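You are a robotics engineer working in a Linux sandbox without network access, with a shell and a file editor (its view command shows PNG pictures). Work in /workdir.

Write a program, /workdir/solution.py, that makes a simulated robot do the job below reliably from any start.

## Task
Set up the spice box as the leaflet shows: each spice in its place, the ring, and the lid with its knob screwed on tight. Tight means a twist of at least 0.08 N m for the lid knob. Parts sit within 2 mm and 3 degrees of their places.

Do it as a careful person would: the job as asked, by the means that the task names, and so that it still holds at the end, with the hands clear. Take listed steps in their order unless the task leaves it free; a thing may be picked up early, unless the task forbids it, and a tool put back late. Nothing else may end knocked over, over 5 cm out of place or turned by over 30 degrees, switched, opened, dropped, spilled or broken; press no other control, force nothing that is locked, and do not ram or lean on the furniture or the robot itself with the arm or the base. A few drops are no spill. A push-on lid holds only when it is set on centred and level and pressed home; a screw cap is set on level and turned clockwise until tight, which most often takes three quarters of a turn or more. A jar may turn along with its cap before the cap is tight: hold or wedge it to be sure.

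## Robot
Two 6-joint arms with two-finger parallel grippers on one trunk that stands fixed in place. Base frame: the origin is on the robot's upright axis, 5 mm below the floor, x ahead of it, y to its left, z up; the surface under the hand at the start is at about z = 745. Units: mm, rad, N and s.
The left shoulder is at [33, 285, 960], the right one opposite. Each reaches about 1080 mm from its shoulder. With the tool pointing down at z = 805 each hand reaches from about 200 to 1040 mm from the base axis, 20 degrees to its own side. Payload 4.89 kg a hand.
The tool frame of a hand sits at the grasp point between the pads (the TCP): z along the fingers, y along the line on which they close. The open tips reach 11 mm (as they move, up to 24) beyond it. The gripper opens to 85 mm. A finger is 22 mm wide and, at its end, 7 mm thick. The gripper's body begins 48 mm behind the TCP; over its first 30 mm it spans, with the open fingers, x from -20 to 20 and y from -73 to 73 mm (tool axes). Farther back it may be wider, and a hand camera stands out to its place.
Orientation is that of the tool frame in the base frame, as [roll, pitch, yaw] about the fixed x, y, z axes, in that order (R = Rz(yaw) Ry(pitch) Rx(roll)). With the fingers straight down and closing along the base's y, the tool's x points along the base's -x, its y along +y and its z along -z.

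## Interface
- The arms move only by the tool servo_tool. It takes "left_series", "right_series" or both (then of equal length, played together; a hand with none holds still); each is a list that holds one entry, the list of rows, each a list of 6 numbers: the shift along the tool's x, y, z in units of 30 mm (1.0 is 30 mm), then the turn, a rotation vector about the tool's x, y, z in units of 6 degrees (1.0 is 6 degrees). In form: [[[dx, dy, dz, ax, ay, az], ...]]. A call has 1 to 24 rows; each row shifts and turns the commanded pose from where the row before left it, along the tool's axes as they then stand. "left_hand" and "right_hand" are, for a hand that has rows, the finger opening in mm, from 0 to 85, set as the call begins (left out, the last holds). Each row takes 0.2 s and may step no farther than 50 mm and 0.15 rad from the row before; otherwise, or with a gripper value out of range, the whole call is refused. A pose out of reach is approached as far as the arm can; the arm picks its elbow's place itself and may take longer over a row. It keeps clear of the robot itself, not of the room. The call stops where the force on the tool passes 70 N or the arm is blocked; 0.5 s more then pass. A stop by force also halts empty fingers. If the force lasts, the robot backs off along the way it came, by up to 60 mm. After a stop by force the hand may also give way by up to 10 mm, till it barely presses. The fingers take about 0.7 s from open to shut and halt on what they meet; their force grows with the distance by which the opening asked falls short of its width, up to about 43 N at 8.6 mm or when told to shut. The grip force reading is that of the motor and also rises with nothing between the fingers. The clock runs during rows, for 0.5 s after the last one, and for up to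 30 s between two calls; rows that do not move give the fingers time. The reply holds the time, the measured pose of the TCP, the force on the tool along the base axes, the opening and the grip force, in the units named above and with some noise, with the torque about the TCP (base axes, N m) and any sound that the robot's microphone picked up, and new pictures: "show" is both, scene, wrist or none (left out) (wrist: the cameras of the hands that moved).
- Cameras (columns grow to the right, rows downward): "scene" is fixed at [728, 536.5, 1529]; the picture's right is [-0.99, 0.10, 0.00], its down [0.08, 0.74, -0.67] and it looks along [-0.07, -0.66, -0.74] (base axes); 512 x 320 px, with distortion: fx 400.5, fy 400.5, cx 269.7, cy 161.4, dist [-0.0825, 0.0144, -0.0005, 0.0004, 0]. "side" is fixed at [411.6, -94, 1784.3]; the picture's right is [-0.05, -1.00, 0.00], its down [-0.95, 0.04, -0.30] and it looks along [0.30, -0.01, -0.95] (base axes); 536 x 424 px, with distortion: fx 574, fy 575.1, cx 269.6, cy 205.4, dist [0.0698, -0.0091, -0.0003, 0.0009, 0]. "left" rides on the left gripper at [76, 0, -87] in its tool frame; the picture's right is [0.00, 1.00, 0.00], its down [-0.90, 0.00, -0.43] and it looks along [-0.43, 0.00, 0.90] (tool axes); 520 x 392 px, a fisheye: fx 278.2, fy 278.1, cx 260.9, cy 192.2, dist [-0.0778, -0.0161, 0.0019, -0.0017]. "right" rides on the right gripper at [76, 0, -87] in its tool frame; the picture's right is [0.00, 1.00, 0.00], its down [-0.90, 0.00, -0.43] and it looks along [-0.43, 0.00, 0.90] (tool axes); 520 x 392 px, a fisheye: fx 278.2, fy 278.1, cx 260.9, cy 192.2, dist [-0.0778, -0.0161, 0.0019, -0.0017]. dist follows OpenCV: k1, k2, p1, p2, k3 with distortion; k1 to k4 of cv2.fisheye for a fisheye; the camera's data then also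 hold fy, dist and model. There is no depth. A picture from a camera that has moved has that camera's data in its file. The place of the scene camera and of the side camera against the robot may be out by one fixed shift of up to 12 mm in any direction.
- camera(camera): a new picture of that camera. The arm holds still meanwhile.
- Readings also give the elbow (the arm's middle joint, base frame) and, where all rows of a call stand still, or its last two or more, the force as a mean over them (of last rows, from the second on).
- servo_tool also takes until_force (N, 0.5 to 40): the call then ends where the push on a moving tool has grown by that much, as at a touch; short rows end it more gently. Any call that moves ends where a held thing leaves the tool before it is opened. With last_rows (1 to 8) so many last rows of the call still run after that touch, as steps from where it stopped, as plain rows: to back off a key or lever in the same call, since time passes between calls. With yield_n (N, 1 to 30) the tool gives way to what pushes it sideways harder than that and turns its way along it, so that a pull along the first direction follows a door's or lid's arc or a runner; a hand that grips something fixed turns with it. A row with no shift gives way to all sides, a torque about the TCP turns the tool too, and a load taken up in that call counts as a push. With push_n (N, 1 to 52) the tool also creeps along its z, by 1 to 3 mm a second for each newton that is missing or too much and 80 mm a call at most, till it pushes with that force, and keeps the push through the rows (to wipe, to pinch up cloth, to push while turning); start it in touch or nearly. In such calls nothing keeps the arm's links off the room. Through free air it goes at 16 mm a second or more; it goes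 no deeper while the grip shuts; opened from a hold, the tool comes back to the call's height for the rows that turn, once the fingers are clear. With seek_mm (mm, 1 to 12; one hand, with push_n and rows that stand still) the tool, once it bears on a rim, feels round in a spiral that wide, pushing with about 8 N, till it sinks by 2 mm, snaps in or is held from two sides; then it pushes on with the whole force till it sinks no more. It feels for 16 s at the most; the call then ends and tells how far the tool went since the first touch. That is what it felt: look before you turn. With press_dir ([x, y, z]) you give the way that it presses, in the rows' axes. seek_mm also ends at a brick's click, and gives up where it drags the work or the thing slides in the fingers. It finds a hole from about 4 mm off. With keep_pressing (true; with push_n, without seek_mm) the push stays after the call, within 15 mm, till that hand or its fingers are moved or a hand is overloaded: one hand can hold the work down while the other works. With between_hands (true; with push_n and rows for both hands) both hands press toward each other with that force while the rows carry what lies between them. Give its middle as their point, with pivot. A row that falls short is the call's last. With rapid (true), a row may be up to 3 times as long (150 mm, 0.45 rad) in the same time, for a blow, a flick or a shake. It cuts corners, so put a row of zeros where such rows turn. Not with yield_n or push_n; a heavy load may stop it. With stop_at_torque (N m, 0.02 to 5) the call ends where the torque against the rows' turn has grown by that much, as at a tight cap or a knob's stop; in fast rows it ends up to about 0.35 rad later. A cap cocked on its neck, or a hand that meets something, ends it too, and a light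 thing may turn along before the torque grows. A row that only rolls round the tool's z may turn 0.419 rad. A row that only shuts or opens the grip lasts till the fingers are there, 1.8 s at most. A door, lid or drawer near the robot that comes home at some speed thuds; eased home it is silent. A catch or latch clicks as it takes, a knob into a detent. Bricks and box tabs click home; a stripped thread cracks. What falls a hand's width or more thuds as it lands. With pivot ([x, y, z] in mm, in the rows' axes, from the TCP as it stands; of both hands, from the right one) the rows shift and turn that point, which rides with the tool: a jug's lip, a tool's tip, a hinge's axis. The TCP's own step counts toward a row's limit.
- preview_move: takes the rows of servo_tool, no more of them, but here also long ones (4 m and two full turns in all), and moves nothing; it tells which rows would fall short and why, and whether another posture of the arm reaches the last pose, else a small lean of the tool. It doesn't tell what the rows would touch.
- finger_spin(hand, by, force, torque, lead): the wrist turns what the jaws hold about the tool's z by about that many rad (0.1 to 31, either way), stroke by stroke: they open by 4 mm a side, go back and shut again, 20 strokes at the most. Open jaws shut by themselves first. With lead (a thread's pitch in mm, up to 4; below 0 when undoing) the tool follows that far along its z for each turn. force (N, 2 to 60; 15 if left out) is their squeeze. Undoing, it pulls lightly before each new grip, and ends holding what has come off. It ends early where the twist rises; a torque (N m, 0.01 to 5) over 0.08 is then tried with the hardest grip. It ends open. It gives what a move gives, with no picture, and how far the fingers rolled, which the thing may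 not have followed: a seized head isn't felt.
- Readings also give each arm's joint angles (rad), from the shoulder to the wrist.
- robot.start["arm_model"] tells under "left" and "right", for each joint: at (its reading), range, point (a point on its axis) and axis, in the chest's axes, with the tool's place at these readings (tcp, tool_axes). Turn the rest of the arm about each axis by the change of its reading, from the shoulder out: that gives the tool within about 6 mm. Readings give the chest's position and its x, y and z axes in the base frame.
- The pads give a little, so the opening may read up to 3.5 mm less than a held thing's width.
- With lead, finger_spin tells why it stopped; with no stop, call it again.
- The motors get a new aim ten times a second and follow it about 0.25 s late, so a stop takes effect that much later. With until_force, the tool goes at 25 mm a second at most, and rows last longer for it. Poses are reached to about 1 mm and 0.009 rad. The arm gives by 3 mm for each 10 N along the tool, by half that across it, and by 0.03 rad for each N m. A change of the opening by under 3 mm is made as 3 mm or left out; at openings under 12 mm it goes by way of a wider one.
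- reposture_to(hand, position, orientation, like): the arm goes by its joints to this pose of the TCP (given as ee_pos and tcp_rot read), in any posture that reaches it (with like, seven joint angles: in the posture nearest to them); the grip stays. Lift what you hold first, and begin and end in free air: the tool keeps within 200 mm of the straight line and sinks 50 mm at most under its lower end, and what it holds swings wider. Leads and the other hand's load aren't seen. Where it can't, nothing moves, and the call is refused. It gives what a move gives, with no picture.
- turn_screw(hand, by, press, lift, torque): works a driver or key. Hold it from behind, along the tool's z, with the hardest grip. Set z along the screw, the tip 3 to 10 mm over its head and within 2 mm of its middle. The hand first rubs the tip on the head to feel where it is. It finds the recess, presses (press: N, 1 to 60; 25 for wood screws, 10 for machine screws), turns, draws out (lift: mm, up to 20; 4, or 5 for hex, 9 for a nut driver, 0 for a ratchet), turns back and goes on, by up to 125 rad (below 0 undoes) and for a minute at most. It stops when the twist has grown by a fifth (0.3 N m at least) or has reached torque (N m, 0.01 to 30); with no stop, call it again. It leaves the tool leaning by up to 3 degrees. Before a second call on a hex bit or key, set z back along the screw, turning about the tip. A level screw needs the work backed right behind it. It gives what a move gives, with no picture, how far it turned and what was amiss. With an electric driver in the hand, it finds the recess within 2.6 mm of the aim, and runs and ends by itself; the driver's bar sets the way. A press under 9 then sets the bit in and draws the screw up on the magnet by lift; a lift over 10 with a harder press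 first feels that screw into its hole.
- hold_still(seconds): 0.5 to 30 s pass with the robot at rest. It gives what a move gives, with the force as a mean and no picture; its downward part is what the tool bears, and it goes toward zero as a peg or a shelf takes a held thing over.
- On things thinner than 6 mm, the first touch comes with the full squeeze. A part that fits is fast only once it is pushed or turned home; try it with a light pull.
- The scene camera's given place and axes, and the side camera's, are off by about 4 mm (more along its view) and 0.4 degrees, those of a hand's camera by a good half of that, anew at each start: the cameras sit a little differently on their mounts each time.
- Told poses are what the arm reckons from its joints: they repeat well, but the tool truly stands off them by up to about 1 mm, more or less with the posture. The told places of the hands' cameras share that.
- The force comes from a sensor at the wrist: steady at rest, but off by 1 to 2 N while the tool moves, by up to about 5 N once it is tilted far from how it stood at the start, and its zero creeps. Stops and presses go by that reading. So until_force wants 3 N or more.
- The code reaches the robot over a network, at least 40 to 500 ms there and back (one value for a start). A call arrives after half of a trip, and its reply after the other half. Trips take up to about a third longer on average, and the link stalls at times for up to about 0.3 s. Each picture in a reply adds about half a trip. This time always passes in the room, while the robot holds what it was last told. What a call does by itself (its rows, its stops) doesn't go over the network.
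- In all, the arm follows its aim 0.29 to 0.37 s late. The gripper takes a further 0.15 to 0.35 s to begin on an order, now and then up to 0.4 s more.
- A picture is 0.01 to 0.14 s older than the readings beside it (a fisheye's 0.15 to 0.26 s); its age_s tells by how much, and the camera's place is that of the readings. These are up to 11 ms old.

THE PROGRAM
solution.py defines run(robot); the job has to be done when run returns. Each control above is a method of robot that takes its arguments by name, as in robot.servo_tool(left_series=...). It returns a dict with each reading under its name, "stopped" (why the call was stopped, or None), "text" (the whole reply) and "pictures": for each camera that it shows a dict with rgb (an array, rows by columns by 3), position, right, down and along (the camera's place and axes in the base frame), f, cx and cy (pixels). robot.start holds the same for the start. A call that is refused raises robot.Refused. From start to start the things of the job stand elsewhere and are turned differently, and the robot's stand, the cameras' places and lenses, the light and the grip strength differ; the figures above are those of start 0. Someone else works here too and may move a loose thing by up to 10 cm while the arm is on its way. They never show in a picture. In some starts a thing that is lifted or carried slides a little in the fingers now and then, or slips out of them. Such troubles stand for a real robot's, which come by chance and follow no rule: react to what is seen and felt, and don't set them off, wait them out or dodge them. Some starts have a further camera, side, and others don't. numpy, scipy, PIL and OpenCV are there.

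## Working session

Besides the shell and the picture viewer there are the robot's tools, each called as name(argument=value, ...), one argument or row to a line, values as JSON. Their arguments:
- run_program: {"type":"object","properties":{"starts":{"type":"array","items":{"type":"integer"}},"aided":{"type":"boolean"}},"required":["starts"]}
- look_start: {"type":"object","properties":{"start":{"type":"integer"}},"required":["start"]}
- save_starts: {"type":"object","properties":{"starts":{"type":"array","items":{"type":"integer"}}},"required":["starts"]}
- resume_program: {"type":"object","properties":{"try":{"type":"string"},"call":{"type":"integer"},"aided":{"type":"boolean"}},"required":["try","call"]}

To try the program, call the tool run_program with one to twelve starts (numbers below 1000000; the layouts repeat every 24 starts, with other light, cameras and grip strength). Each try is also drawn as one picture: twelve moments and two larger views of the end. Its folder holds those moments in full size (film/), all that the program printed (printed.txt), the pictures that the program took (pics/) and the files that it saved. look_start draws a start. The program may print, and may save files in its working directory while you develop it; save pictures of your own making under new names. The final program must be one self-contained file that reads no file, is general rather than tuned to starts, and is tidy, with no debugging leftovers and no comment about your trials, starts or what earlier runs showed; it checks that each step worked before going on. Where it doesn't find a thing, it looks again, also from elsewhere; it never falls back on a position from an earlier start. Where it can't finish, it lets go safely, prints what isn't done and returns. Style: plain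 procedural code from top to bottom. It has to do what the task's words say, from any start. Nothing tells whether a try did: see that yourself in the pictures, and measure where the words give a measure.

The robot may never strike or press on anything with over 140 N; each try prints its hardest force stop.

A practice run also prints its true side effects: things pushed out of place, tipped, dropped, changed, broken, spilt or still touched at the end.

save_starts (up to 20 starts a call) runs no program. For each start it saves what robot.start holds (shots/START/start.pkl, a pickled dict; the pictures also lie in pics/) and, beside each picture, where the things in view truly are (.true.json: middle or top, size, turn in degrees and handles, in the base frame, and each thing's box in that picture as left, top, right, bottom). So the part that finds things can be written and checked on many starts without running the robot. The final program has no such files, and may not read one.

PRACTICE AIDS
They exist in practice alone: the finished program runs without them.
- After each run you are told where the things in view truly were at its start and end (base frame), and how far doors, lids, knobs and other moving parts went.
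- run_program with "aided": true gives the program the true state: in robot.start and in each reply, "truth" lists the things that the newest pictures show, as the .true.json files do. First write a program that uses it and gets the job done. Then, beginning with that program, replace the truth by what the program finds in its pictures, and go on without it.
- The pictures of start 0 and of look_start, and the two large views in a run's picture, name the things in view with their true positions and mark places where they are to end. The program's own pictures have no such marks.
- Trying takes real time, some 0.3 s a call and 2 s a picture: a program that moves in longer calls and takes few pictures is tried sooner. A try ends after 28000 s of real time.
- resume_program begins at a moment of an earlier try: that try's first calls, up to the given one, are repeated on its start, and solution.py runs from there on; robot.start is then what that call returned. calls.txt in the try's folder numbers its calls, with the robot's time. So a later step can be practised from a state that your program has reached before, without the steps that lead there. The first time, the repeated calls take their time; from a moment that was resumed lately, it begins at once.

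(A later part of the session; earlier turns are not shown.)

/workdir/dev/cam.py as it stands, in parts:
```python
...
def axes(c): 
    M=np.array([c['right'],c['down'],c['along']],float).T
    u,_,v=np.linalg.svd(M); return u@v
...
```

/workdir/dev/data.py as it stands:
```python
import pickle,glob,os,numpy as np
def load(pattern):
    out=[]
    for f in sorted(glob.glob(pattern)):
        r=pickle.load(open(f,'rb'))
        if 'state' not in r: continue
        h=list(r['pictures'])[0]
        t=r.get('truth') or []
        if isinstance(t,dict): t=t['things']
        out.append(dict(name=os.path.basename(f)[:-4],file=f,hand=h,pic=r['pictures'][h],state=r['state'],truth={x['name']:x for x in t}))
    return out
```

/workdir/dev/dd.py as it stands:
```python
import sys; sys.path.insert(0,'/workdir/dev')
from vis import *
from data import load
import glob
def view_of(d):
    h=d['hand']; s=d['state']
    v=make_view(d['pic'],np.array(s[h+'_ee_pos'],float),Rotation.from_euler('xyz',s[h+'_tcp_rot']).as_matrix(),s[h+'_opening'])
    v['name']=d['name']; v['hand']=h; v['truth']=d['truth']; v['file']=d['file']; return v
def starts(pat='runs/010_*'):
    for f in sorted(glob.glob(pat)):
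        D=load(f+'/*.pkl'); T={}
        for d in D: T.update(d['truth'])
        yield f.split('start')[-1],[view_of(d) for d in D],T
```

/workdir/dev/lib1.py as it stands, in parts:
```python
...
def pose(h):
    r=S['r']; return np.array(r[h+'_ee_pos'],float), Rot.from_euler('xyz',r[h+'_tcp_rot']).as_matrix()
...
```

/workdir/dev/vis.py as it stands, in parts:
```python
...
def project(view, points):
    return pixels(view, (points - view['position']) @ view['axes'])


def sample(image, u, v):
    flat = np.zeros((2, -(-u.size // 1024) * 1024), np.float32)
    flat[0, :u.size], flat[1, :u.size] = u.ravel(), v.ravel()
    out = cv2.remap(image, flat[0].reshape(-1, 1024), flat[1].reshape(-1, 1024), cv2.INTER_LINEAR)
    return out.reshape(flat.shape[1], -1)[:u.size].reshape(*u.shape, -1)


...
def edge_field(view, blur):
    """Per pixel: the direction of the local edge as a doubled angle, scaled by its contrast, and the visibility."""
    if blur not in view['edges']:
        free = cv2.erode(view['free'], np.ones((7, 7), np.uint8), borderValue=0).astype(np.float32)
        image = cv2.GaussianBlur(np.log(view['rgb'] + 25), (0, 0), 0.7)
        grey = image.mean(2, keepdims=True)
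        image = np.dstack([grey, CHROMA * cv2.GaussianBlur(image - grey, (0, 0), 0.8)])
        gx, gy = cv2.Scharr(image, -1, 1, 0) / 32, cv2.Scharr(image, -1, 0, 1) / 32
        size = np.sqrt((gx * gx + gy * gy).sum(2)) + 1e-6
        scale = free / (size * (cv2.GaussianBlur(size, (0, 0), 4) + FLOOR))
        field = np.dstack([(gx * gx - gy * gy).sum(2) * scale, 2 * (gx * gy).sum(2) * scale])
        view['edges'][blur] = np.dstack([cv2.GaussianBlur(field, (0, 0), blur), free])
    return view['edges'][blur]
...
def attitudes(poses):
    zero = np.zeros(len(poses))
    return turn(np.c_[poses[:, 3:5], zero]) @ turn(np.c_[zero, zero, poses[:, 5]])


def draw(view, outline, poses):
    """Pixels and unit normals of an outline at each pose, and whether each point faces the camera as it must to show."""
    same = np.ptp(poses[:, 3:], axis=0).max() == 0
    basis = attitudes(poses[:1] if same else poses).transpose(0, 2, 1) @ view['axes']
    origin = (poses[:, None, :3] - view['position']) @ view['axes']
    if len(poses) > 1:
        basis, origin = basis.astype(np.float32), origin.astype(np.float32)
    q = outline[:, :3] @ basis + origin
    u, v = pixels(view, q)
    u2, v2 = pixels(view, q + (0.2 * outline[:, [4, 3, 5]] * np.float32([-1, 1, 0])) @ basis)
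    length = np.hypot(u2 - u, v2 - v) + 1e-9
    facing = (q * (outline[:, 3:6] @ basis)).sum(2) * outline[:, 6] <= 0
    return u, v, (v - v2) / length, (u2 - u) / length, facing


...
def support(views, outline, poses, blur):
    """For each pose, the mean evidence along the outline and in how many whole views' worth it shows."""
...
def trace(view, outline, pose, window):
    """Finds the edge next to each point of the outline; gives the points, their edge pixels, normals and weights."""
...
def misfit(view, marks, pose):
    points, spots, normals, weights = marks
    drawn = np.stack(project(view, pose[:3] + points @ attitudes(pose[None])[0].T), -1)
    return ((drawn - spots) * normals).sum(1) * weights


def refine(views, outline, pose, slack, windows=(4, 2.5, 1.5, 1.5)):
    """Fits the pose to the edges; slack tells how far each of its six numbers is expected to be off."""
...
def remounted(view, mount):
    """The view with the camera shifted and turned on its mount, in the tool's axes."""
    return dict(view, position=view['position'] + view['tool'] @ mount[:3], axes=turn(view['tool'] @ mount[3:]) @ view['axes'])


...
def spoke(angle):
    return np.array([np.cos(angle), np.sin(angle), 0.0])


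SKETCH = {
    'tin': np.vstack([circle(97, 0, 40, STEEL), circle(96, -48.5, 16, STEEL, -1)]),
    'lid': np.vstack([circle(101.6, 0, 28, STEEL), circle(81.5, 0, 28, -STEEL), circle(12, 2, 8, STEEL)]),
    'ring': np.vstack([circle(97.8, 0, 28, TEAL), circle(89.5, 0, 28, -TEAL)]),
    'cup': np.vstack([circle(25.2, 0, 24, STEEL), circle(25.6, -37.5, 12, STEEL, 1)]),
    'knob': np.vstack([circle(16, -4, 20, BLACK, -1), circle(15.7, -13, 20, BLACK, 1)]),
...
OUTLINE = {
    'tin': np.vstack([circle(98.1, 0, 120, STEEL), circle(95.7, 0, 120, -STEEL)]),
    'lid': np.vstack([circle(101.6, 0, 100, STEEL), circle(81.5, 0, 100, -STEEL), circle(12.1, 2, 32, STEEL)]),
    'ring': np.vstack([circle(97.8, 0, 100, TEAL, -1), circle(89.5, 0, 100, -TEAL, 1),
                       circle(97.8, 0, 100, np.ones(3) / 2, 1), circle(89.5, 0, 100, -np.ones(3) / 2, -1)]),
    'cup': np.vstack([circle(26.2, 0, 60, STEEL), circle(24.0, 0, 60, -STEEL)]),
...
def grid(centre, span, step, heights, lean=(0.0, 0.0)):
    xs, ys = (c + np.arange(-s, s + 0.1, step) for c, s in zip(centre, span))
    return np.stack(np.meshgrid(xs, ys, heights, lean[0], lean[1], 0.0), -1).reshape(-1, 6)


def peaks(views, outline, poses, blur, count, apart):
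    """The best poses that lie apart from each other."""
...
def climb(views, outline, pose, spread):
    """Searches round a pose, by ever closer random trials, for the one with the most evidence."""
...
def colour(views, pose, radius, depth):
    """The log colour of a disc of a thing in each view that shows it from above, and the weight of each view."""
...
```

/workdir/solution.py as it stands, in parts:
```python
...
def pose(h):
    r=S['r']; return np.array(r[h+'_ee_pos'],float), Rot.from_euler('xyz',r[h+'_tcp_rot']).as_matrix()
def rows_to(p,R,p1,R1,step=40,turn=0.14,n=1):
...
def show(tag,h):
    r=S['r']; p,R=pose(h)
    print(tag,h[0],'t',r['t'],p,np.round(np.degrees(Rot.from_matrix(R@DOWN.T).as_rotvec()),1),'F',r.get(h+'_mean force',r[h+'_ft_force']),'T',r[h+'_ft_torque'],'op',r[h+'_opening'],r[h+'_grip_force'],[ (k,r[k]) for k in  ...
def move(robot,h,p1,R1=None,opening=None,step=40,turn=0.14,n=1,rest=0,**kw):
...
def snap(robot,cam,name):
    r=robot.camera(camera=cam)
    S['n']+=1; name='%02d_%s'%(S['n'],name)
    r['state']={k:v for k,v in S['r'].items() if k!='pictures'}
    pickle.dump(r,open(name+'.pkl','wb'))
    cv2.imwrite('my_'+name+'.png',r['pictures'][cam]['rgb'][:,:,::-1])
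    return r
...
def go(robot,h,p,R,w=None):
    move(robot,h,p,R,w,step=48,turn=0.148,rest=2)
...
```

```bash
cd /workdir; python - <<'E'
s=open('dev/vis.py').read()
s=s.replace("""        view['edges'][blur] = np.dstack([cv2.GaussianBlur(field, (0, 0), blur), free])""","""        grain = cv2.GaussianBlur(field, (0, 0), 8)
        view['edges'][blur] = np.dstack([cv2.GaussianBlur(field, (0, 0), blur) - grain, free])""")
s=s.replace("""    facing = (q * (outline[:, 3:6] @ basis)).sum(2) * outline[:, 6] <= 0
""","""    facing = (q * (outline[:, 3:6] @ basis)).sum(2) * outline[:, 6] <= 0
    facing &= -(origin * basis[:, None, 2]).sum(2) > 0.42 * np.linalg.norm(origin, axis=2)
""")
open('dev/vis.py','w').write(s)
E
python /tmp/a.py
cat > /tmp/b.py <<'E'
import sys,time,pickle; sys.path.insert(0,'/workdir/dev')
from dd import *
np.set_printoptions(precision=2,suppress=True,linewidth=170)
M=pickle.load(open('dev/mounts.pk','rb')); C=pickle.load(open('dev/cups.pk','rb'))
names=['salt','chilli','mustard','turmeric','clove','cardamom','coriander']; A=[]
for s,V,T in starts():
    m,p=M[s]; W=[remounted(v,m) for v in V[:7]]; row=[]; sd=[]
    for n in names:
        c,w=colour(W,C[s][n+' cup'],14,5); mu=w@c/w.sum(); row.append(mu); d=c-mu; d=np.c_[d.mean(1),d[:,0]-d[:,1],d[:,2]-d[:,1]]; sd.append(np.sqrt(w@d**2/w.sum()))
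    row=np.array(row); row=np.c_[row.mean(1),row[:,0]-row[:,1],row[:,2]-row[:,1]]; A.append(row)
    if s in ('24','47'): print(s,np.mean(sd,0))
A=np.array(A); B=A-A.mean(1,keepdims=True)
for i,n in enumerate(names): print(n,'raw',A[:,i].mean(0),A[:,i].std(0),'centred',B[:,i].mean(0),B[:,i].std(0),B[:,i].min(0),B[:,i].max(0))
pickle.dump(A,open('dev/cols.pk','wb'))
E
python /tmp/b.py
```

```text
24 clo 67 e2 | chi 66 e0 | sal 66 e1 | car 66 e3 t5/0 | mus 65 e2 | tur 64 e1 | cor 55 e1 t17/17 | -- 34 (261,138,34) | -- 33 (2,455,31) | -- 29 (40,503,37) 1.2 1.2
26 tur 72 e1 | car 71 e1 | chi 69 e1 | clo 69 e2 | mus 68 e3 | cor 62 e1 | sal 54 e1 t17/19 | -- 31 (207,-165,39) | -- 30 (130,444,26) | -- 29 (268,53,40) 1.3 1.2
27 tur 70 e2 | clo 69 e2 | sal 68 e1 | mus 68 e2 | car 67 e1 | chi 65 e3 t18/21 | cor 63 e2 | -- 32 (264,84,38) | -- 30 (-136,-298,29) | -- 29 (81,450,30) 1.3 1.2
28 clo 67 e2 | mus 66 e2 | car 65 e2 | sal 64 e1 | cor 62 e1 | tur 61 e3 | chi 61 e4 t17/21 | -- 33 (225,153,45) | -- 30 (-42,462,32) | -- 27 (96,477,32) 1.3 1.2
32 tur 64 e1 | chi 63 e1 | clo 63 e2 | mus 60 e2 | sal 57 e7 t10/0 | car 57 e2 | cor 51 e2 t19/21 | -- 34 (22,461,31) | -- 29 (272,120,37) | -- 28 (256,-88,40) 1.3 1.2
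33 tur 72 e2 | car 68 e1 | chi 68 e2 t5/0 | mus 68 e2 | clo 66 e3 | sal 65 e2 | cor 55 e1 t17/17 | -- 32 (77,457,27) | -- 31 (226,-137,41) | -- 28 (259,86,41) 1.3 1.2
37 mus 72 e2 | tur 66 e2 | car 65 e1 | sal 65 e1 | clo 65 e1 | chi 64 e2 | cor 55 e0 t18/19 | -- 35 (227,160,38) | -- 26 (-138,286,28) | -- 25 (144,-29,34) 1.3 1.3
39 clo 66 e1 | tur 64 e2 | chi 64 e1 | sal 64 e2 | car 63 e2 | mus 63 e2 | cor 55 e1 t16/18 | -- 35 (252,104,44) | -- 33 (45,455,28) | -- 28 (86,499,34) 1.3 1.3
42 chi 73 e2 | tur 72 e2 | clo 70 e2 | mus 68 e2 | car 67 e1 | sal 63 e1 | cor 54 e2 t18/19 | -- 33 (261,117,42) | -- 33 (2,457,29) | -- 29 (251,-105,36) 1.4 1.3
44 chi 73 e2 | tur 72 e2 | mus 71 e2 | clo 70 e2 | cor 63 e2 | car 62 e1 | sal 62 e2 | -- 36 (210,-153,48) | -- 32 (268,51,41) | -- 28 (132,434,32) 1.3 1.2
46 tur 70 e1 | chi 66 e3 t18/22 | mus 65 e2 | clo 65 e2 | cor 64 e1 | sal 64 e2 | car 63 e2 | -- 33 (32,457,30) | -- 28 (111,447,30) | -- 27 (71,501,34) 1.3 1.2
47 mus 71 e1 | tur 71 e2 | car 67 e0 | cor 66 e1 | chi 65 e1 | clo 65 e2 | sal 58 e1 | -- 44 (272,-44,41) | -- 35 (222,163,40) | -- 27 (154,-20,35) 1.3 1.3
24 [0.05 0.01 0.01]
47 [0.09 0.01 0.01]
salt raw [ 5.24  0.05 -0.07] [0.11 0.05 0.03] centred [ 0.75 -0.21  0.34] [0.05 0.03 0.1 ] [ 0.64 -0.26  0.2 ] [ 0.8  -0.16  0.58]
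chilli raw [ 4.35  0.97 -0.21] [0.14 0.13 0.26] centred [-0.14  0.71  0.2 ] [0.04 0.08 0.18] [-0.19  0.59 -0.1 ] [-0.06  0.85  0.54]
mustard raw [ 3.91  0.13 -0.05] [0.14 0.05 0.03] centred [-0.59 -0.13  0.36] [0.06 0.03 0.09] [-0.7  -0.19  0.24] [-0.5  -0.09  0.56]
turmeric raw [ 4.63  0.32 -1.22] [0.18 0.09 0.34] centred [ 0.14  0.06 -0.81] [0.07 0.03 0.23] [-0.05  0.02 -1.34] [ 0.21  0.11 -0.47]
clove raw [ 4.16  0.39 -0.3 ] [0.11 0.07 0.1 ] centred [-0.33  0.13  0.11] [0.05 0.01 0.03] [-0.44  0.11  0.05] [-0.27  0.16  0.17]
cardamom raw [ 4.52 -0.22 -0.63] [0.14 0.06 0.11] centred [ 0.03 -0.48 -0.22] [0.05 0.05 0.11] [-0.06 -0.56 -0.45] [ 0.13 -0.38 -0.04]
coriander raw [ 4.64  0.19 -0.4 ] [0.19 0.06 0.09] centred [ 0.15 -0.08  0.01] [0.08 0.01 0.04] [-0.01 -0.1  -0.05] [ 0.24 -0.06  0.09]
```

```bash
cd /workdir; cat > /tmp/a.py <<'E'
import sys,time,pickle; sys.path.insert(0,'/workdir/dev')
from dd import *
np.set_printoptions(precision=1,suppress=True,linewidth=190)
M=pickle.load(open('dev/mounts.pk','rb')); rng=np.random.default_rng(1); E={}
H={'cup':19,'knob':13.5,'lid':2,'ring':6}
for s,V,T in starts():
    m,p=M[s]; V=[remounted(v,m) if v['hand']=='right' else v for v in V]; zb=p[2]-52
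    W=V[:7]; k='knob'; n='lid knob'
    g=grid((p[0]+80,p[1]),(240,500),4,[zb+27])
    for nn,t in T.items():
        if 'cup' in nn or nn in('spice tin','glazed lid'): g=g[np.hypot(*(g[:,:2]-t['centre'][:2]).T)>t['size'][0]/2+10]
    c=peaks(W,SKETCH[k],g,2.5,8,20)
    c=np.array([climb(W,SKETCH[k],q,[3,3,4,0,0,0]) for q in c]); sc=support(W,SKETCH[k],c,1.2)[0]; o=np.argsort(-sc)
    out=['%s %s'%(c[o[0],:3]-[*T[n]['centre'][:2],zb+27],np.round(sc[o[:3]]*100))]
    for i in range(12,24,2):
        n=V[i]['name'].split('_')[1][:-1]; k=n if n in H else 'cup'; t=[v for nn,v in T.items() if (n+' cup'==nn or nn.endswith(' '+n)) and 'bearing' not in nn][0]
        g=np.array([*t['centre'],0,0,0])+[0,0,H[k],0,0,0]+rng.normal(0,2,6)*[1,1,1,0,0,0]
        if t['tilt']>3: g[:5]+=[6,0,-1,0,0.3]
        W=V[i:i+2]; lean={'cup':.12,'knob':0.,'lid':.02,'ring':.02}[k]
        q=climb(W,SKETCH[k],g,[4,4,4,lean,lean,0]); q=refine(W,OUTLINE[k],q,[4,4,4,lean,lean,0],(2.5,1.5,1.5))
        mid=q[:3]-H[k]*attitudes(q[None])[0][:,2]; e=mid-t['centre']; e[2]-=zb-T['spice tin']['foot_top_z'][0]
        tl=np.degrees(np.hypot(*q[3:5]))
        out.append('%s%s %s t%.0f/%d s%d'%(V[i]['hand'][0].upper() if V[i]['hand']=='left' else '',n[:3],e,tl,t['tilt'],100*support(W,SKETCH[k],q[None],1.2)[0][0]))
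        if V[i]['hand']=='right': E.setdefault(k,[]).append([*e,tl-t['tilt']])
    print(s,' | '.join(out))
np.set_printoptions(precision=2)
for k in E: print(k,np.mean(E[k],0),np.std(E[k],0))
E
python /tmp/a.py
```

```text
24 [ 0.5  0.2 -3. ] [65. 36. 33.] | cor [-0.6 -0.9  0.9] t17/17 s55 | car [ 0.6 -0.6 -0.1] t0/0 s48 | clo [ 0.7 -0.4  0. ] t0/0 s43 | kno [ 0.4 -0.1  0.3] t0/0 s62 | lid [-0.1 -0.2  1.2] t0/0 s67 | rin [-0.2 -0.2 -0.3] t0/0 s47
26 [-0.4  0.3 -1.5] [65. 37. 31.] | sal [-1.2  0.9  3. ] t18/19 s49 | chi [-0.4  0.6 -0.4] t0/0 s53 | car [-0.7  0.2  0.5] t0/0 s52 | kno [-0.2  0.6 -0.7] t0/0 s55 | lid [ 0.3  0.4 -0.1] t0/0 s71 | rin [-0.1  0.8 -0.3] t0/0 s51
27 [-0.4  1.4 -1.2] [67. 34. 31.] | Lchi [ 1.4  0.5 -1.1] t21/21 s58 | sal [-1.1  0.4  0.6] t1/0 s54 | mus [-0.8  1.2  1.3] t1/0 s54 | kno [-1.   1.2  1.8] t0/0 s55 | lid [0.4 0.8 1. ] t0/0 s70 | rin [-1.3  0.8  0. ] t0/0 s52
28 [ 1.   0.6 -2.4] [59. 39. 33.] | Lchi [ 1.3 -1.2 -5.7] t20/21 s55 | clo [0.1 0.5 0.6] t0/0 s46 | sal [-0.5  0.3  1. ] t1/0 s51 | kno [0.6 0.4 0.5] t0/0 s53 | lid [-0.2  0.4  1.4] t0/0 s67 | rin [ 0.5  0.7 -0.2] t0/0 s48
32 [ 0.7 -0.7 -3.1] [58. 36. 35.] | cor [ 0.1 -0.3  1.5] t21/21 s46 | Lchi [-2.7 -1.3  0.1] t0/0 s40 | tur [ 0.3 -0.4  0.3] t0/0 s44 | kno [-0.1 -0.8  1.4] t0/0 s56 | lid [-0.1 -0.2  1.5] t0/0 s67 | rin [ 0.2 -0.2 -0.2] t0/0 s50
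33 [ 0.7  0.4 -0.9] [63. 32. 31.] | cor [0.  1.6 1.9] t18/17 s51 | mus [0.1 0.8 0.3] t0/0 s51 | car [-0.2  0.6  1. ] t0/0 s53 | kno [0.  0.9 1.2] t0/0 s53 | lid [0.5 0.9 1.4] t0/0 s67 | rin [-0.6  0.9  0.1] t0/0 s50
37 [-0.4  1.3  1. ] [56. 35. 34.] | cor [-0.9  0.9  1.2] t19/19 s55 | clo [-0.4  0.4  0.2] t0/0 s48 | mus [-0.1  1.  -0.2] t0/0 s50 | kno [ 0.2  0.7 -0.5] t0/0 s60 | lid [-0.6  0.8  0. ] t0/0 s70 | rin [-0.3  0.1 -0.4] t0/0 s52
39 [ 0.8 -0.5 -3.6] [62. 38. 31.] | cor [-0.5 -0.6  2. ] t18/18 s47 | Lchi [-3.3 -3.8  3.4] t1/0 s41 | tur [-0.7  0.1  1. ] t0/0 s44 | kno [ 0.2 -0.7  0.4] t0/0 s55 | lid [-0.2 -0.2  1.4] t0/0 s68 | rin [-0.9 -0.6 -0. ] t0/0 s50
42 [ 0.9 -0.  -1.3] [56. 33. 33.] | cor [0.4 0.6 0.7] t19/19 s54 | clo [0.2 0.3 0.2] t1/0 s52 | car [0.6 0.2 0.4] t1/0 s59 | kno [0.1 0.5 1.7] t0/0 s53 | lid [-0.1 -0.1  1. ] t0/0 s67 | rin [ 0.2 -0.2 -0.5] t0/0 s51
44 [-0.3 -0.6  0.7] [60. 34. 33.] | Lsal [ 2.5 -0.5  2.6] t1/0 s53 | clo [-0.4 -0.1  0.9] t0/0 s56 | tur [-1.4 -0.6  1.2] t1/0 s53 | kno [-0.5 -0.4  0.7] t0/0 s62 | lid [-0.8 -0.6  0.5] t0/0 s68 | rin [-0.2 -0.5 -0. ] t0/0 s51
46 [ 1.2  0.1 -4.4] [56. 40. 37.] | Lchi [-0.7 -3.7 -1.1] t22/22 s54 | clo [-0.9  0.3  0.9] t0/0 s48 | car [-0.5  0.1  1.3] t1/0 s50 | kno [-0.1  0.4  0.8] t0/0 s53 | lid [-0.5 -0.2  0.2] t0/0 s70 | rin [-0.3 -0.2 -0.2] t0/0 s50
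47 [ 0.1 -0.9 -1.9] [48. 38. 33.] | Lchi [ 1.8 -4.6 -0.9] t1/0 s47 | clo [ 1.2  0.4 -1.7] t1/0 s51 | Lcar [ 1.4 -4.6 -0.9] t1/0 s48 | kno [ 0.  -0.9 -0.8] t0/0 s55 | lid [-0.2  0.2 -1.1] t0/0 s69 | rin [ 0.2 -0.4 -1.3] t0/0 s51
cup [-0.25  0.26  0.73  0.32] [0.62 0.59 0.85 0.4 ]
knob [-0.02  0.15  0.57  0.  ] [0.4  0.67 0.85 0.  ]
lid [-0.14  0.19  0.7   0.16] [0.37 0.48 0.78 0.08]
ring [-0.24  0.08 -0.28  0.24] [0.49 0.55 0.36 0.09]
```

```bash
cd /workdir; cat >> dev/vis.py <<'E'


def agreement(view, outline, pose):
    """The share of the visible outline that has a clear edge within a pixel."""
    u, v, nu, nv, facing = (a[0] for a in draw(view, outline, pose[None]))
    shown = (sample(view['free'], u, v)[:, 0] * facing).sum()
    marks = trace(view, outline, pose, 2)
    return (marks[3] ** 2 * (np.abs(misfit(view, marks, pose)) < marks[3])).sum() / (shown + 0.1 * len(outline))
E
cat > /tmp/a.py <<'E'
import sys,time,pickle; sys.path.insert(0,'/workdir/dev')
from dd import *
np.set_printoptions(precision=2,suppress=True,linewidth=190)
M=pickle.load(open('dev/mounts.pk','rb')); rng=np.random.default_rng(1); E={}
H={'cup':19,'knob':13.5,'lid':2,'ring':6,'tin':26}
for s,V,T in starts():
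    m,p=M[s]; V=[remounted(v,m) if v['hand']=='right' else v for v in V]
    for i in [8]+list(range(12,24,2)):
        n=V[i]['name'].split('_')[1][:-1] if i>8 else 'tin'; k=n if n in H else 'cup'; t=[v for nn,v in T.items() if (n+' cup'==nn or nn.endswith(' '+n)) and 'bearing' not in nn][0]
        g=np.array([*t['centre'],0,0,0])+[0,0,H[k],0,0,0]+0.
        if t['tilt']>3: g[:5]+=[6,0,-1,0,0.3]
        W=V[i:i+2]; lean={'cup':.12,'knob':0.,'lid':.02,'ring':.02,'tin':0}[k]; true=None
        for off in (0,6,10,18,30,60):
            q=climb(W,SKETCH[k],g+np.r_[off*spoke(rng.uniform(0,7)),0,0,0],[4,4,4,lean,lean,0]); q=refine(W,OUTLINE[k],q,[4,4,4,lean,lean,0],(2.5,1.5,1.5))
            if true is None: true=q
            e=np.linalg.norm(q[:3]-true[:3])
            E.setdefault((k,e<1),[]).append([min(agreement(v,OUTLINE[k],q) for v in W),min(support([v],SKETCH[k],q[None],1.2)[0][0] for v in W),min(support([v],SKETCH[k],q[None],2.5)[0][0] for v in W),e,off])
for k in sorted(E):
    a=np.array(E[k]); print(k,len(a),[np.sort(a[:,j])[:4] if k[1] else np.sort(a[:,j])[-4:] for j in range(3)],'' if k[1] else (a[np.argsort(-a[:,1])[:4],3],[int((a[:,4]==o).sum()) for o in (6,10,18)]))
E
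python /tmp/a.py
```

```text
('cup', np.False_) 82 [array([0.14, 0.15, 0.2 , 0.49]), array([0.11, 0.15, 0.17, 0.23]), array([0.11, 0.12, 0.13, 0.21])] (array([ 2.71, 17.26, 49.9 , 49.69]), [0, 0, 11])
('cup', np.True_) 134 [array([0.27, 0.27, 0.27, 0.27]), array([0.3 , 0.3 , 0.3 , 0.32]), array([0.29, 0.29, 0.29, 0.29])] 
('knob', np.False_) 26 [array([0.12, 0.15, 0.16, 0.18]), array([0.12, 0.12, 0.12, 0.15]), array([0.08, 0.08, 0.08, 0.1 ])] (array([61.99, 72.76, 54.25, 33.87]), [0, 0, 2])
('knob', np.True_) 46 [array([0.5, 0.5, 0.5, 0.5]), array([0.42, 0.42, 0.42, 0.42]), array([0.29, 0.29, 0.29, 0.29])] 
('lid', np.False_) 34 [array([0.07, 0.07, 0.08, 0.08]), array([0.07, 0.07, 0.07, 0.09]), array([0.06, 0.06, 0.07, 0.07])] (array([21.86, 20.67, 22.42, 22.78]), [0, 0, 10])
('lid', np.True_) 38 [array([0.62, 0.62, 0.62, 0.62]), array([0.54, 0.54, 0.54, 0.54]), array([0.37, 0.37, 0.37, 0.37])] 
('ring', np.False_) 33 [array([0.32, 0.37, 0.37, 0.54]), array([0.18, 0.18, 0.2 , 0.38]), array([0.11, 0.12, 0.14, 0.22])] (array([ 1.54, 10.61,  7.06,  6.43]), [0, 0, 9])
('ring', np.True_) 39 [array([0.66, 0.66, 0.66, 0.66]), array([0.39, 0.39, 0.39, 0.39]), array([0.22, 0.22, 0.22, 0.23])] 
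('tin', np.False_) 28 [array([0.08, 0.08, 0.09, 0.1 ]), array([0.06, 0.06, 0.07, 0.07]), array([0.04, 0.04, 0.04, 0.06])] (array([33.92, 60.26, 52.94, 31.45]), [0, 0, 4])
('tin', np.True_) 44 [array([0.64, 0.64, 0.64, 0.64]), array([0.32, 0.32, 0.32, 0.32]), array([0.27, 0.27, 0.27, 0.27])] 
```

```bash
cd /workdir; cat > dev/main.py <<'E'
"""Sets up the spice box: the cups in their seats, then the ring, the lid and the knob, screwed tight.

Lengths are in mm. The pose of a part is six numbers: the middle of its top, its lean as a
rotation vector about x and y, and its turn about the vertical.
"""
import cv2
import numpy as np
from scipy.ndimage import gaussian_filter1d
from scipy.optimize import least_squares, linear_sum_assignment
from scipy.spatial.transform import Rotation

UP = np.array([0.0, 0.0, 1.0])
DOWN = np.diag([-1.0, 1.0, -1.0])
STILL = [0.0] * 6
SIDE = {'left': 1, 'right': -1}

# The leaflet's steps. A seat's angle is counted from the far side of the tin toward the robot's left.
SEATS = {'salt': None, 'chilli': 120, 'mustard': 60, 'turmeric': 0, 'clove': -60, 'cardamom': -120, 'coriander': 180}
STEPS = [*SEATS, 'ring', 'lid', 'knob']
SEAT_RADIUS = 64.0

# Log colours of the spices against their common mean: brightness, red over green, blue over green.
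SPICE_COLOURS = np.array([[0.75, -0.21, 0.34], [-0.14, 0.71, 0.20], [-0.59, -0.13, 0.36], [0.14, 0.06, -0.81],
                          [-0.33, 0.13, 0.11], [0.03, -0.48, -0.22], [0.15, -0.08, 0.01]])
COLOUR_SPREAD = np.array([0.15, 0.08, 0.22])

# Shape (outer, inner, height) and likely lean of each kind of part. Grip: width, depth of the fingertips
# under the top, distance from the middle, openings for the approach and for letting go.
# Place: the part it goes on, how far over that part's top, and how much higher it may be let go.
PARTS = {
    'tin': dict(outer=98.0, inner=95.5, height=52.0, lean=0.004),
    'cup': dict(outer=26.0, inner=0.0, height=38.0, lean=0.12, width=52.0, depth=17.0, aside=0.0,
                openings=(72, 66, 60), release=58, base='tin', rise=-10.0, early=7.5),
    'ring': dict(outer=98.0, inner=89.5, height=12.0, lean=0.03, width=8.5, depth=9.0, aside=93.7,
                 openings=(24, 18), release=18, base='tin', rise=5.0, early=6.0),
    'lid': dict(outer=101.5, inner=0.0, height=19.0, lean=0.03, width=6.0, depth=-3.5, aside=0.0,
                openings=(24,), release=24, base='ring', rise=3.0, early=5.0),
    'knob': dict(outer=16.0, inner=0.0, height=27.0, lean=0.0, width=31.5, depth=18.0, aside=0.0,
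                 openings=(54, 44), release=44, base='lid', rise=33.0, early=4.0),
}
CARRY_HEIGHT = 125.0
TIGHT = 0.16

# Colour weights under which the inside of an edge is the brighter side.
STEEL = np.array([-0.2, 0.2, 1.0])
TEAL = np.array([-1.0, 0.6, 0.4])
BLACK = np.array([-1.0, 0.0, 0.6])
LIT = np.array([0.5, 0.5, 0.5])

S = {}


# ---- Geometry ----

def turn(vector):
    return Rotation.from_rotvec(vector).as_matrix()


def spoke(angle):
    return np.array([np.cos(angle), np.sin(angle), 0.0])


def tilt(pose):
    return turn([pose[3], pose[4], 0.0])


def attitudes(poses):
    zero = np.zeros(len(poses))
    return turn(np.c_[poses[:, 3:5], zero]) @ turn(np.c_[zero, zero, poses[:, 5]])


def swing(start, end):
    """The rotation vector of the shortest turn from one unit vector to another."""
    axis = np.cross(start, end)
    return axis * np.arctan2(np.linalg.norm(axis), np.dot(start, end)) / (np.linalg.norm(axis) + 1e-12)


def circle(radius, height, count, tint=LIT, side=0, centre=(0.0, 0.0)):
    """Outline points: place, outward direction, the side on which they show (1 near, -1 far), and tint."""
    a = (np.arange(count) + 0.5) * 2 * np.pi / count
    out = np.c_[np.cos(a), np.sin(a), 0 * a]
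    return np.c_[radius * out + [*centre, height], out, np.full(count, side), np.tile(tint, (count, 1))].astype(np.float32)


# Sparse outlines for searching and dense ones for measuring.
SKETCH = {
    'tin': np.vstack([circle(97, 0, 40), circle(96, -48.5, 16, side=-1)]),
    'cup': np.vstack([circle(25.2, 0, 24), circle(25.6, -37.5, 12, side=1)]),
    'ring': np.vstack([circle(97.8, 0, 28), circle(89.5, 0, 28)]),
    'lid': np.vstack([circle(101.6, 0, 28), circle(81.5, 0, 28), circle(12, 2, 8)]),
    'knob': np.vstack([circle(16, -4, 20, side=-1), circle(15.7, -13, 20, side=1)]),
}
OUTLINE = {
    'tin': np.vstack([circle(98.1, 0, 120, STEEL), circle(95.7, 0, 120, -STEEL)]),
    'cup': np.vstack([circle(26.2, 0, 60, STEEL), circle(24.0, 0, 60, -STEEL)]),
    'ring': np.vstack([circle(97.8, 0, 100, TEAL, -1), circle(89.5, 0, 100, -TEAL, 1),
                       circle(97.8, 0, 100, LIT, 1), circle(89.5, 0, 100, -LIT, -1)]),
    'lid': np.vstack([circle(101.6, 0, 100, STEEL), circle(81.5, 0, 100, -STEEL), circle(12.1, 2, 32, STEEL)]),
    'knob': np.vstack([circle(16, -4, 60, BLACK, -1), circle(15.7, -13, 60, BLACK, 1)]),
}


def kind_of(name):
    return 'cup' if name in SEATS else name


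def seat_offset(name):
    return np.zeros(3) if SEATS.get(name) is None else SEAT_RADIUS * spoke(np.radians(SEATS[name]))


def place_of(name):
    """The pose that a part is to end in."""
    part = PARTS[kind_of(name)]
    base = S['things'][part['base']]
    return np.r_[base[:3] + attitudes(base[None])[0] @ (seat_offset(name) + part['rise'] * UP), base[3:]]


def on_board(x, y, z=0.0):
    """A point given from where the tin first stood on the board: x toward the leaflet, y to the left."""
    return S['board'][0] + turn(S['board'][1] * UP) @ [x, y, z]


def tip_reach(opening):
    """How far the fingertips stand out beyond the TCP."""
    return np.sqrt(57.5 ** 2 - (opening / 2 - 5.7) ** 2) - 33


def bearing(hand, point):
    return np.arctan2(point[1] - 420 * SIDE[hand], point[0] - 60)


def reachable(hand, tcp, tool):
    wrist = tcp - 242 * tool[:, 2] - [60, 420 * SIDE[hand], 960]
    out = np.sqrt(max(wrist[0] ** 2 + wrist[1] ** 2 - 134 ** 2, 1.0))
    lean = np.arctan2(tool[:, 2] @ spoke(np.arctan2(wrist[1], wrist[0])), -tool[2, 2])
    return np.hypot(out - 100 * np.cos(lean), wrist[2] - 100 * np.sin(lean)) < 797


def gripper_points(tcp, tool, opening):
    """The corners of the fingers, their links and the camera."""
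    t, y = tip_reach(opening), opening / 2
    corners = [(11, y, t), (0, y, t), (11, y + 8, t), (8, y + 13, t - 2), (0, y + 13, t - 2), (8, y + 15, t - 25),
               (20, y + 18, t - 38), (14, y + 38, t - 44)]
    points = [(a * x, b * y, z) for x, y, z in corners for a in (1, -1) for b in (1, -1)]
    points += [(x, y, z) for x, z in ((60, -62), (100, -70)) for y in (-25, 0, 25)]
    return tcp + np.array(points) @ tool.T


def clearance(points, name, middle):
    """How far the points keep from the leaflet and all parts but the named one, whose middle is given."""
    x, y, z = ((points - S['board'][0]) @ turn(S['board'][1] * UP)).T
    gap = np.maximum(0.89 * (217 + 0.5 * z - x), np.abs(y) - 210).min()
    for other, pose in S['things'].items():
        if other != name:
            part = PARTS[kind_of(other)]
            r = np.hypot(*(points[:, :2] - pose[:2]).T)
            inside = np.hypot(*(middle[:2] - pose[:2])) < part['inner']
            beside = part['inner'] - r if inside else r - part['outer']
            gap = min(gap, np.maximum(beside, points[:, 2] - pose[2]).min())
    return gap


# ---- Pictures ----

def pixels(view, q):
    """Picture coordinates of points that are given in the camera's axes."""
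    r = np.hypot(q[..., 0], q[..., 1]) + 1e-6
    t = np.minimum(np.arctan2(r, q[..., 2]), 1.4)
    t2, k = t * t, view['dist']
    s = t * (1 + t2 * (k[0] + t2 * (k[1] + t2 * (k[2] + t2 * k[3])))) / r
    return view['f'] * s * q[..., 0] + view['cx'], view['fy'] * s * q[..., 1] + view['cy']


def project(view, points):
    return pixels(view, (points - view['position']) @ view['axes'])


def sample(image, u, v):
    flat = np.zeros((2, -(-u.size // 1024) * 1024), np.float32)
    flat[0, :u.size], flat[1, :u.size] = u.ravel(), v.ravel()
    out = cv2.remap(image, flat[0].reshape(-1, 1024), flat[1].reshape(-1, 1024), cv2.INTER_LINEAR)
    return out.reshape(flat.shape[1], -1)[:u.size].reshape(*u.shape, -1)


def blank(view, points):
    """Marks what lies behind a body as not in free view."""
    hull = cv2.convexHull(np.stack(project(view, points), -1).round().astype(np.int32))
    cv2.fillConvexPoly(view['free'], hull, 0)
    view['edges'].clear()


def blank_part(view, kind, pose):
    part = PARTS[kind]
    radii = (part['outer'], 81.5 if kind == 'lid' else part['inner'])
    rings = np.array([circle(r, z, 24)[:, :3] for r in radii for z in (0, -part['height'])]) @ tilt(pose).T + pose[:3]
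    for k in range(24):
        blank(view, rings[:, [k - 1, k]].reshape(-1, 3))


def remounted(view, mount):
    """The view with the camera shifted and turned on its mount, in the tool's axes."""
    return dict(view, position=view['position'] + view['tool'] @ mount[:3], axes=turn(view['tool'] @ mount[3:]) @ view['axes'])


def make_view(picture, tcp, tool, opening, mount):
    """A hand camera's picture with its lens, its place and a mask of what the gripper hides."""
    u, _, v = np.linalg.svd(np.array([picture['right'], picture['down'], picture['along']], float).T)
    view = {key: float(picture[key]) for key in ('f', 'fy', 'cx', 'cy')}
    view.update(dist=[float(k) for k in picture['dist']], rgb=np.asarray(picture['rgb'], np.float32),
                position=np.array(picture['position'], float), axes=u @ v, tool=tool, edges={})
    view = remounted(view, mount)
    rows, columns = np.indices(view['rgb'].shape[:2])
    view['free'] = (np.hypot(columns - view['cx'], rows - view['cy']) < 0.93 * view['f']).astype(np.uint8)
    t, y = tip_reach(opening), opening / 2
    blocks = [(11, [(y - 1, t), (y + 8, t), (y + 8, t - 38), (y - 1, t - 38)]),
              (8, [(y + 6, t - 1), (y + 13, t - 2), (y + 16, t - 38), (y + 6, t - 38)]),
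              (20, [(y + 1, t - 49), (y + 8, t - 38), (y + 18, t - 38), (y + 20, t - 48), (20, -90), (6, -90)]),
              (14, [(y + 12, t - 38), (y + 38, t - 44), (y + 40, t - 54), (y / 4 + 62, -85), (20, -90)]),
              (20, [(0, -48), (22, -48), (40, -80), (0, -80)])]
    for half, profile in blocks:
        corners = np.array(profile, float)
        corners = np.vstack([corners + (np.roll(corners, -1, 0) - corners) * k / 4 for k in range(4)])
        for side in (1, -1):
            blank(view, tcp + np.array([[x, side * a, b] for x in (-half, half) for a, b in corners]) @ tool.T)
    return view


def edge_field(view, blur):
    """For each pixel the direction of its edge as a doubled angle, scaled by local contrast, and the mask."""
    if blur not in view['edges']:
        free = cv2.erode(view['free'], np.ones((7, 7), np.uint8), borderValue=0).astype(np.float32)
        image = cv2.GaussianBlur(np.log(view['rgb'] + 25), (0, 0), 0.7)
        grey = image.mean(2, keepdims=True)
        image = np.dstack([grey, cv2.GaussianBlur(image - grey, (0, 0), 0.8)])
        gx, gy = cv2.Scharr(image, -1, 1, 0) / 32, cv2.Scharr(image, -1, 0, 1) / 32
        size = np.sqrt((gx * gx + gy * gy).sum(2)) + 1e-6
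        scale = free / (size * (cv2.GaussianBlur(size, (0, 0), 4) + 0.006))
        field = np.dstack([(gx * gx - gy * gy).sum(2) * scale, 2 * (gx * gy).sum(2) * scale])
        grain = cv2.GaussianBlur(field, (0, 0), 8)
        view['edges'][blur] = np.dstack([cv2.GaussianBlur(field, (0, 0), blur) - grain, free])
    return view['edges'][blur]


def draw(view, outline, poses):
    """The pixels and outward normals of an outline at each pose, and which points face the camera."""
    same = np.ptp(poses[:, 3:], axis=0).max() == 0
    basis = (attitudes(poses[:1] if same else poses).transpose(0, 2, 1) @ view['axes']).astype(np.float32)
    origin = ((poses[:, None, :3] - view['position']) @ view['axes']).astype(np.float32)
    q = outline[:, :3] @ basis + origin
    u, v = pixels(view, q)
    u2, v2 = pixels(view, q + (outline[:, [4, 3, 5]] * np.float32([-0.2, 0.2, 0])) @ basis)
    length = np.hypot(u2 - u, v2 - v) + 1e-9
    facing = (q * (outline[:, 3:6] @ basis)).sum(2) * outline[:, 6] <= 0
    facing &= -(origin * basis[:, None, 2]).sum(2) > 0.42 * np.linalg.norm(origin, axis=2)
    return u, v, (v - v2) / length, (u2 - u) / length, facing


def support(views, outline, poses, blur=1.2):
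    """For each pose, how well edges run along the outline: about 0.5 for a true one and under 0.2 by chance."""
    total, shown = np.zeros(len(poses)), np.zeros(len(poses))
    for view in views:
        u, v, nu, nv, facing = draw(view, outline, poses)
        field = sample(edge_field(view, blur), u, v)
        seen = facing & (field[..., 2] > 0.99)
        total += (np.tanh(field[..., 0] * (nu * nu - nv * nv) + field[..., 1] * 2 * nu * nv) * seen).sum(1)
        shown += seen.sum(1)
    return total / (shown + 0.5 * np.where(outline[:, 6] == 0, 1, 0.5).sum())


def grid(centre, span, step, heights, lean=(0.0, 0.0)):
    xs, ys = (c + np.arange(-s, s + 0.1, step) for c, s in zip(centre, span))
    return np.stack(np.meshgrid(xs, ys, heights, lean[0], lean[1], 0.0), -1).reshape(-1, 6)


def peaks(views, outline, poses, blur, count, apart):
    """The best supported poses that lie apart from each other."""
    score = np.concatenate([support(views, outline, poses[i:i + 4000], blur) for i in range(0, len(poses), 4000)])
    found = []
    while len(found) < count and score.max() > 0:
        found.append(poses[score.argmax()])
        score[np.hypot(*(poses[:, :2] - found[-1][:2]).T) < apart] = 0
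    return found


def climb(views, outline, pose, spread):
    """Seeks the best supported pose near the given one by ever closer random samples."""
    rng = np.random.default_rng(0)
    best, cover = np.array(pose, float)[None], np.diag(np.square(spread))
    for blur in (2.5, 2.5, 2.5, 1.2, 1.2, 1.2, 1.2, 1.2):
        poses = np.vstack([best, rng.multivariate_normal(best[:3].mean(0), cover, 300)])
        remoteness = np.square((poses - pose) / np.maximum(spread, 1e-4)).sum(1)
        best = poses[np.argsort(0.004 * remoteness - support(views, outline, poses, blur))[:20]]
        cover = 0.15 * cover + np.cov(best.T)
    return best[0]


def trace(view, outline, pose, window):
    """Finds the edge next to each point of an outline; gives the points, edge pixels, normals and weights."""
    u, v, nu, nv, facing = (a[0][:, None] for a in draw(view, outline, pose[None]))
    offsets = np.arange(-2 * window - 2, 2 * window + 2.01, 0.1)
    profile = sum(sample(view['rgb'], u + nu * offsets - nv * k, v + nv * offsets + nu * k) for k in range(-2, 3))
    level = (profile * outline[:, None, 7:10]).sum(2) / (profile.mean((1, 2))[:, None] + 100)
    fall = -10 * gaussian_filter1d(level, 6, axis=1, order=1, mode='nearest')
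    peak = (fall > np.roll(fall, 1, 1)) & (fall >= np.roll(fall, -1, 1)) & (np.abs(offsets) <= 2 * window)
    worth = peak * fall / (np.abs(fall) + 0.05) * np.exp(-0.5 * (offsets / window) ** 2)
    shift = offsets[worth.argmax(1)][:, None]
    free = sample(view['free'], u + nu * (shift + [-3, 0, 3]), v + nv * (shift + [-3, 0, 3]))[..., 0].all(1)
    good = (worth.max(1) > 0.1) & free & facing[:, 0]
    return outline[good, :3], np.c_[u + nu * shift, v + nv * shift][good], np.c_[nu, nv][good], np.sqrt(worth.max(1)[good])


def misfit(view, marks, pose):
    points, spots, normals, weights = marks
    drawn = np.stack(project(view, pose[:3] + points @ attitudes(pose[None])[0].T), -1)
    return ((drawn - spots) * normals).sum(1) * weights


def fit(views, kind, guess, shift=4.0, lean=None):
    """The pose of a part near a guess, fitted to its edges, or None unless every view bears it out."""
    lean = PARTS[kind]['lean'] if lean is None else lean
    spread = np.array([shift, shift, shift, lean, lean, 0.0])
    start, x = climb(views, SKETCH[kind], guess, spread), np.zeros(6)
    for window in (2.5, 1.5, 1.5):
        marks = [trace(view, OUTLINE[kind], start + x * spread, window) for view in views]
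        x = least_squares(lambda x: np.concatenate([misfit(v, m, start + x * spread) for v, m in zip(views, marks)] + [x]),
                          x, loss='cauchy', f_scale=window / 3, max_nfev=12).x
    pose = start + x * spread
    return pose if min(support([view], SKETCH[kind], pose[None])[0] for view in views) > 0.22 else None


def search(views, kind, grids, count=1):
    """The likeliest poses of parts of one kind from grids of poses, best first."""
    outline, part = SKETCH[kind], PARTS[kind]
    poses = [pose for poses in grids for pose in peaks(views, outline, poses, 2.5, count + 5, 25)]
    poses = peaks(views, outline, np.array(poses), 2.5, 2 * count + 4, 12) if poses else []
    poses = [climb(views, outline, pose, [3, 3, 4, part['lean'], part['lean'], 0]) for pose in poses]
    return peaks(views, outline, np.array(poses), 1.2, count, 1.5 * part['outer']) if poses else []


def tin_turn(views, tin, before, widest):
    """How the tin is turned, from the rings of its empty seats and the rims of the cups in the others."""
    outline = []
    for name in SEATS:
        edges = [(25.2, -10)] if name in S['done'] else [(26, -47.7), (30, -47)]
        outline += [circle(r, z, 32, centre=seat_offset(name)[:2]) for r, z in edges]
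    for span, step in ((widest, 1.5), (2, 0.1)):
        change = np.arange(-span, span + 0.01, step)
        poses = np.tile(tin, (len(change), 1))
        poses[:, 5] = before + np.radians(change)
        before = poses[np.argmax(support(views, np.vstack(outline), poses, 2.0) - 0.0003 * np.abs(change)), 5]
    return before


def spice_colour(views, pose):
    """The log colour of what fills a cup, from the views that look into it."""
    disc = np.vstack([circle(r, -5, 12)[:, :3] for r in (4, 9, 14)]) @ tilt(pose).T + pose[:3]
    colours, weights = [], []
    for view in views:
        u, v = project(view, disc)
        ray = view['position'] - pose[:3]
        steep = ray @ tilt(pose)[:, 2] / np.linalg.norm(ray)
        colours.append(np.log(np.median(sample(view['rgb'], u, v), axis=0) + 8))
        weights.append(1e-6 + sample(view['free'], u, v).all() * max(steep - 0.45, 0) ** 2)
    r, g, b = np.average(colours, axis=0, weights=weights)
    return [(r + g + b) / 3, r - g, b - g]


def name_cups(views, poses):
    """Matches cups to spices by colour, allowing for the camera's own cast."""
    colours = np.array([spice_colour(views, pose) for pose in poses])
    score = support(views, SKETCH['cup'], np.array(poses))
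    cast = colours[:len(SEATS)].mean(0)
    for _ in range(3):
        cost = np.square((colours[:, None] - cast - SPICE_COLOURS) / COLOUR_SPREAD).sum(2)
        cups, spices = linear_sum_assignment(cost - 40 * score[:, None])
        cast = (colours[cups] - SPICE_COLOURS[spices]).mean(0)
    return {STEPS[spice]: poses[cup] for cup, spice in zip(cups, spices)}


# ---- Moving ----

def measured(hand):
    reading = S['reading']
    return np.array(reading[hand + '_ee_pos'], float), Rotation.from_euler('xyz', reading[hand + '_tcp_rot']).as_matrix()


def servo(hand, rows, opening=None, **options):
    """Plays any number of rows; gives the reason if they were stopped."""
    if opening is not None:
        options[hand + '_hand'] = float(opening)
    for i in range(0, len(rows), 24):
        S['reading'] = S['robot'].servo_tool(**{hand + '_series': [rows[i:i + 24]]}, **options)
        if S['reading']['stopped']:
            break
    return S['reading']['stopped']


def move(hand, legs, opening=None, rest=0, **options):
    """Goes along straight legs, each a TCP, an attitude and a step length; gives the reason if it was stopped."""
    tcp, tool = S['aim'].pop(hand, None) or measured(hand)
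    rows = []
    for goal, attitude, step in legs:
        spin = Rotation.from_matrix(tool.T @ attitude).as_rotvec()
        count = int(np.ceil(max(np.linalg.norm(goal - tcp) / step, np.linalg.norm(spin) / 0.145, 0.01)))
        for k in range(count):
            shift = (tool @ turn(spin * k / count)).T @ (goal - tcp) / count
            rows.append([*map(float, shift / 30), *map(float, np.degrees(spin / count) / 6)])
        tcp, tool = goal, attitude
    stopped = servo(hand, rows + [STILL] * rest, opening, **options)
    reached, attitude = measured(hand)
    if not stopped and np.linalg.norm(reached - tcp) < 3:
        # The arm keeps its own aim between calls; mixing in the reading stops the two from drifting apart.
        S['aim'][hand] = (tcp + 0.4 * (reached - tcp), tool @ turn(0.4 * Rotation.from_matrix(tool.T @ attitude).as_rotvec()))
    return stopped


def travel(hand, goal, attitude, opening=None):
    """Goes to a pose in free air, rising first if the hand is low."""
    tcp, tool = measured(hand)
    step = 30 if S['held'] else 48
    legs = [(goal, attitude, step)]
    if S['board'] and tcp[2] < on_board(0, 0, CARRY_HEIGHT - 20)[2]:
        move(hand, [(np.r_[tcp[:2], on_board(0, 0, CARRY_HEIGHT)[2]], tool, 15)])
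    return move(hand, legs, opening, rest=2)


def feel(hand, goal, tool, gentle, beyond=0.0):
    """Goes down to a pose until it touches, slowly over the last stretch; gives the height left to go."""
    tcp = measured(hand)[0]
    way = (goal - tcp) / np.linalg.norm(goal - tcp)
    move(hand, [(goal - gentle * way, tool, 25), (goal + beyond * way, tool, 2)], until_force=4.5)
    return measured(hand)[0][2] - goal[2]


def park(hand):
    if hand not in S['parked']:
        travel(hand, np.array([450.0, 430.0 * SIDE[hand], 1050.0]), DOWN)
        S['parked'].add(hand)


def take_view(hand):
    picture = S['robot'].camera(camera=hand)['pictures'][hand]
    return make_view(picture, *measured(hand), S['reading'][hand + '_opening'], S['mount'].get(hand, np.zeros(6)))


def look_at(hand, target, distance, yaw, lean=0.0, aside=0.0):
    """Takes a view with the open hand pointing at a target, leaning outward as far as its reach needs."""
    park('left' if hand == 'right' else 'right')
    S['parked'].discard(hand)
    for extra in np.radians(np.arange(0, 50, 2)):
        tool = turn(extra * np.cross(spoke(bearing(hand, target)), UP)) @ turn(yaw * UP) @ DOWN @ turn([0, -lean, 0])
        tcp = target - tool @ [0, aside, distance]
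        if reachable(hand, tcp, tool):
            break
    travel(hand, tcp, tool, 85)
    return take_view(hand)


# ---- Finding the parts ----

def calibrate(hand, name):
    """Finds how a hand's camera sits on its mount by looking at one part from five sides; gives the views."""
    kind, pose = kind_of(name), S['things'][name]
    yaw = 0.5 * bearing(hand, pose)
    views = [look_at(hand, pose[:3], distance, yaw + roll, lean)
             for distance, roll, lean in ((110, 1.3, 0), (165, 0, -0.2), (85, 0, 0), (140, 0, 0.26), (110, -1.3, 0))]
    singles = [fit([view], kind, pose, 6.0) for view in views]
    pairs = [(view, trace(view, OUTLINE[kind], single, 1.5)) for view, single in zip(views, singles) if single is not None]
    if len(pairs) < 4:
        return None
    slack = np.array([3, 3, 3, 0.005, 0.005, 0.005, 9, 9, 9, 0.1, 0.1, 0])

    def residuals(x):
        mount, change = np.split(x * slack, 2)
        return np.concatenate([misfit(remounted(view, mount), marks, pose + change) for view, marks in pairs] + [2 * x])

    x = least_squares(residuals, np.zeros(12), loss='soft_l1', f_scale=0.5).x
    mount, change = np.split(x * slack, 2)
    if max(np.median(np.abs(misfit(remounted(view, mount), marks, pose + change))) for view, marks in pairs) > 1:
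        return None
    S['mount'][hand], S['things'][name] = mount, pose + change
    return [remounted(view, mount) for view, _ in pairs]


def find_tin():
    """Finds the tin, and by it the board; the nearer hand becomes the one that sets the parts in."""
    for hand, x in (('right', 700), ('left', 700), ('right', 600), ('left', 800)):
        targets = [np.array([x, y * SIDE[hand], 780.0]) for y in (360, 130, -100)]
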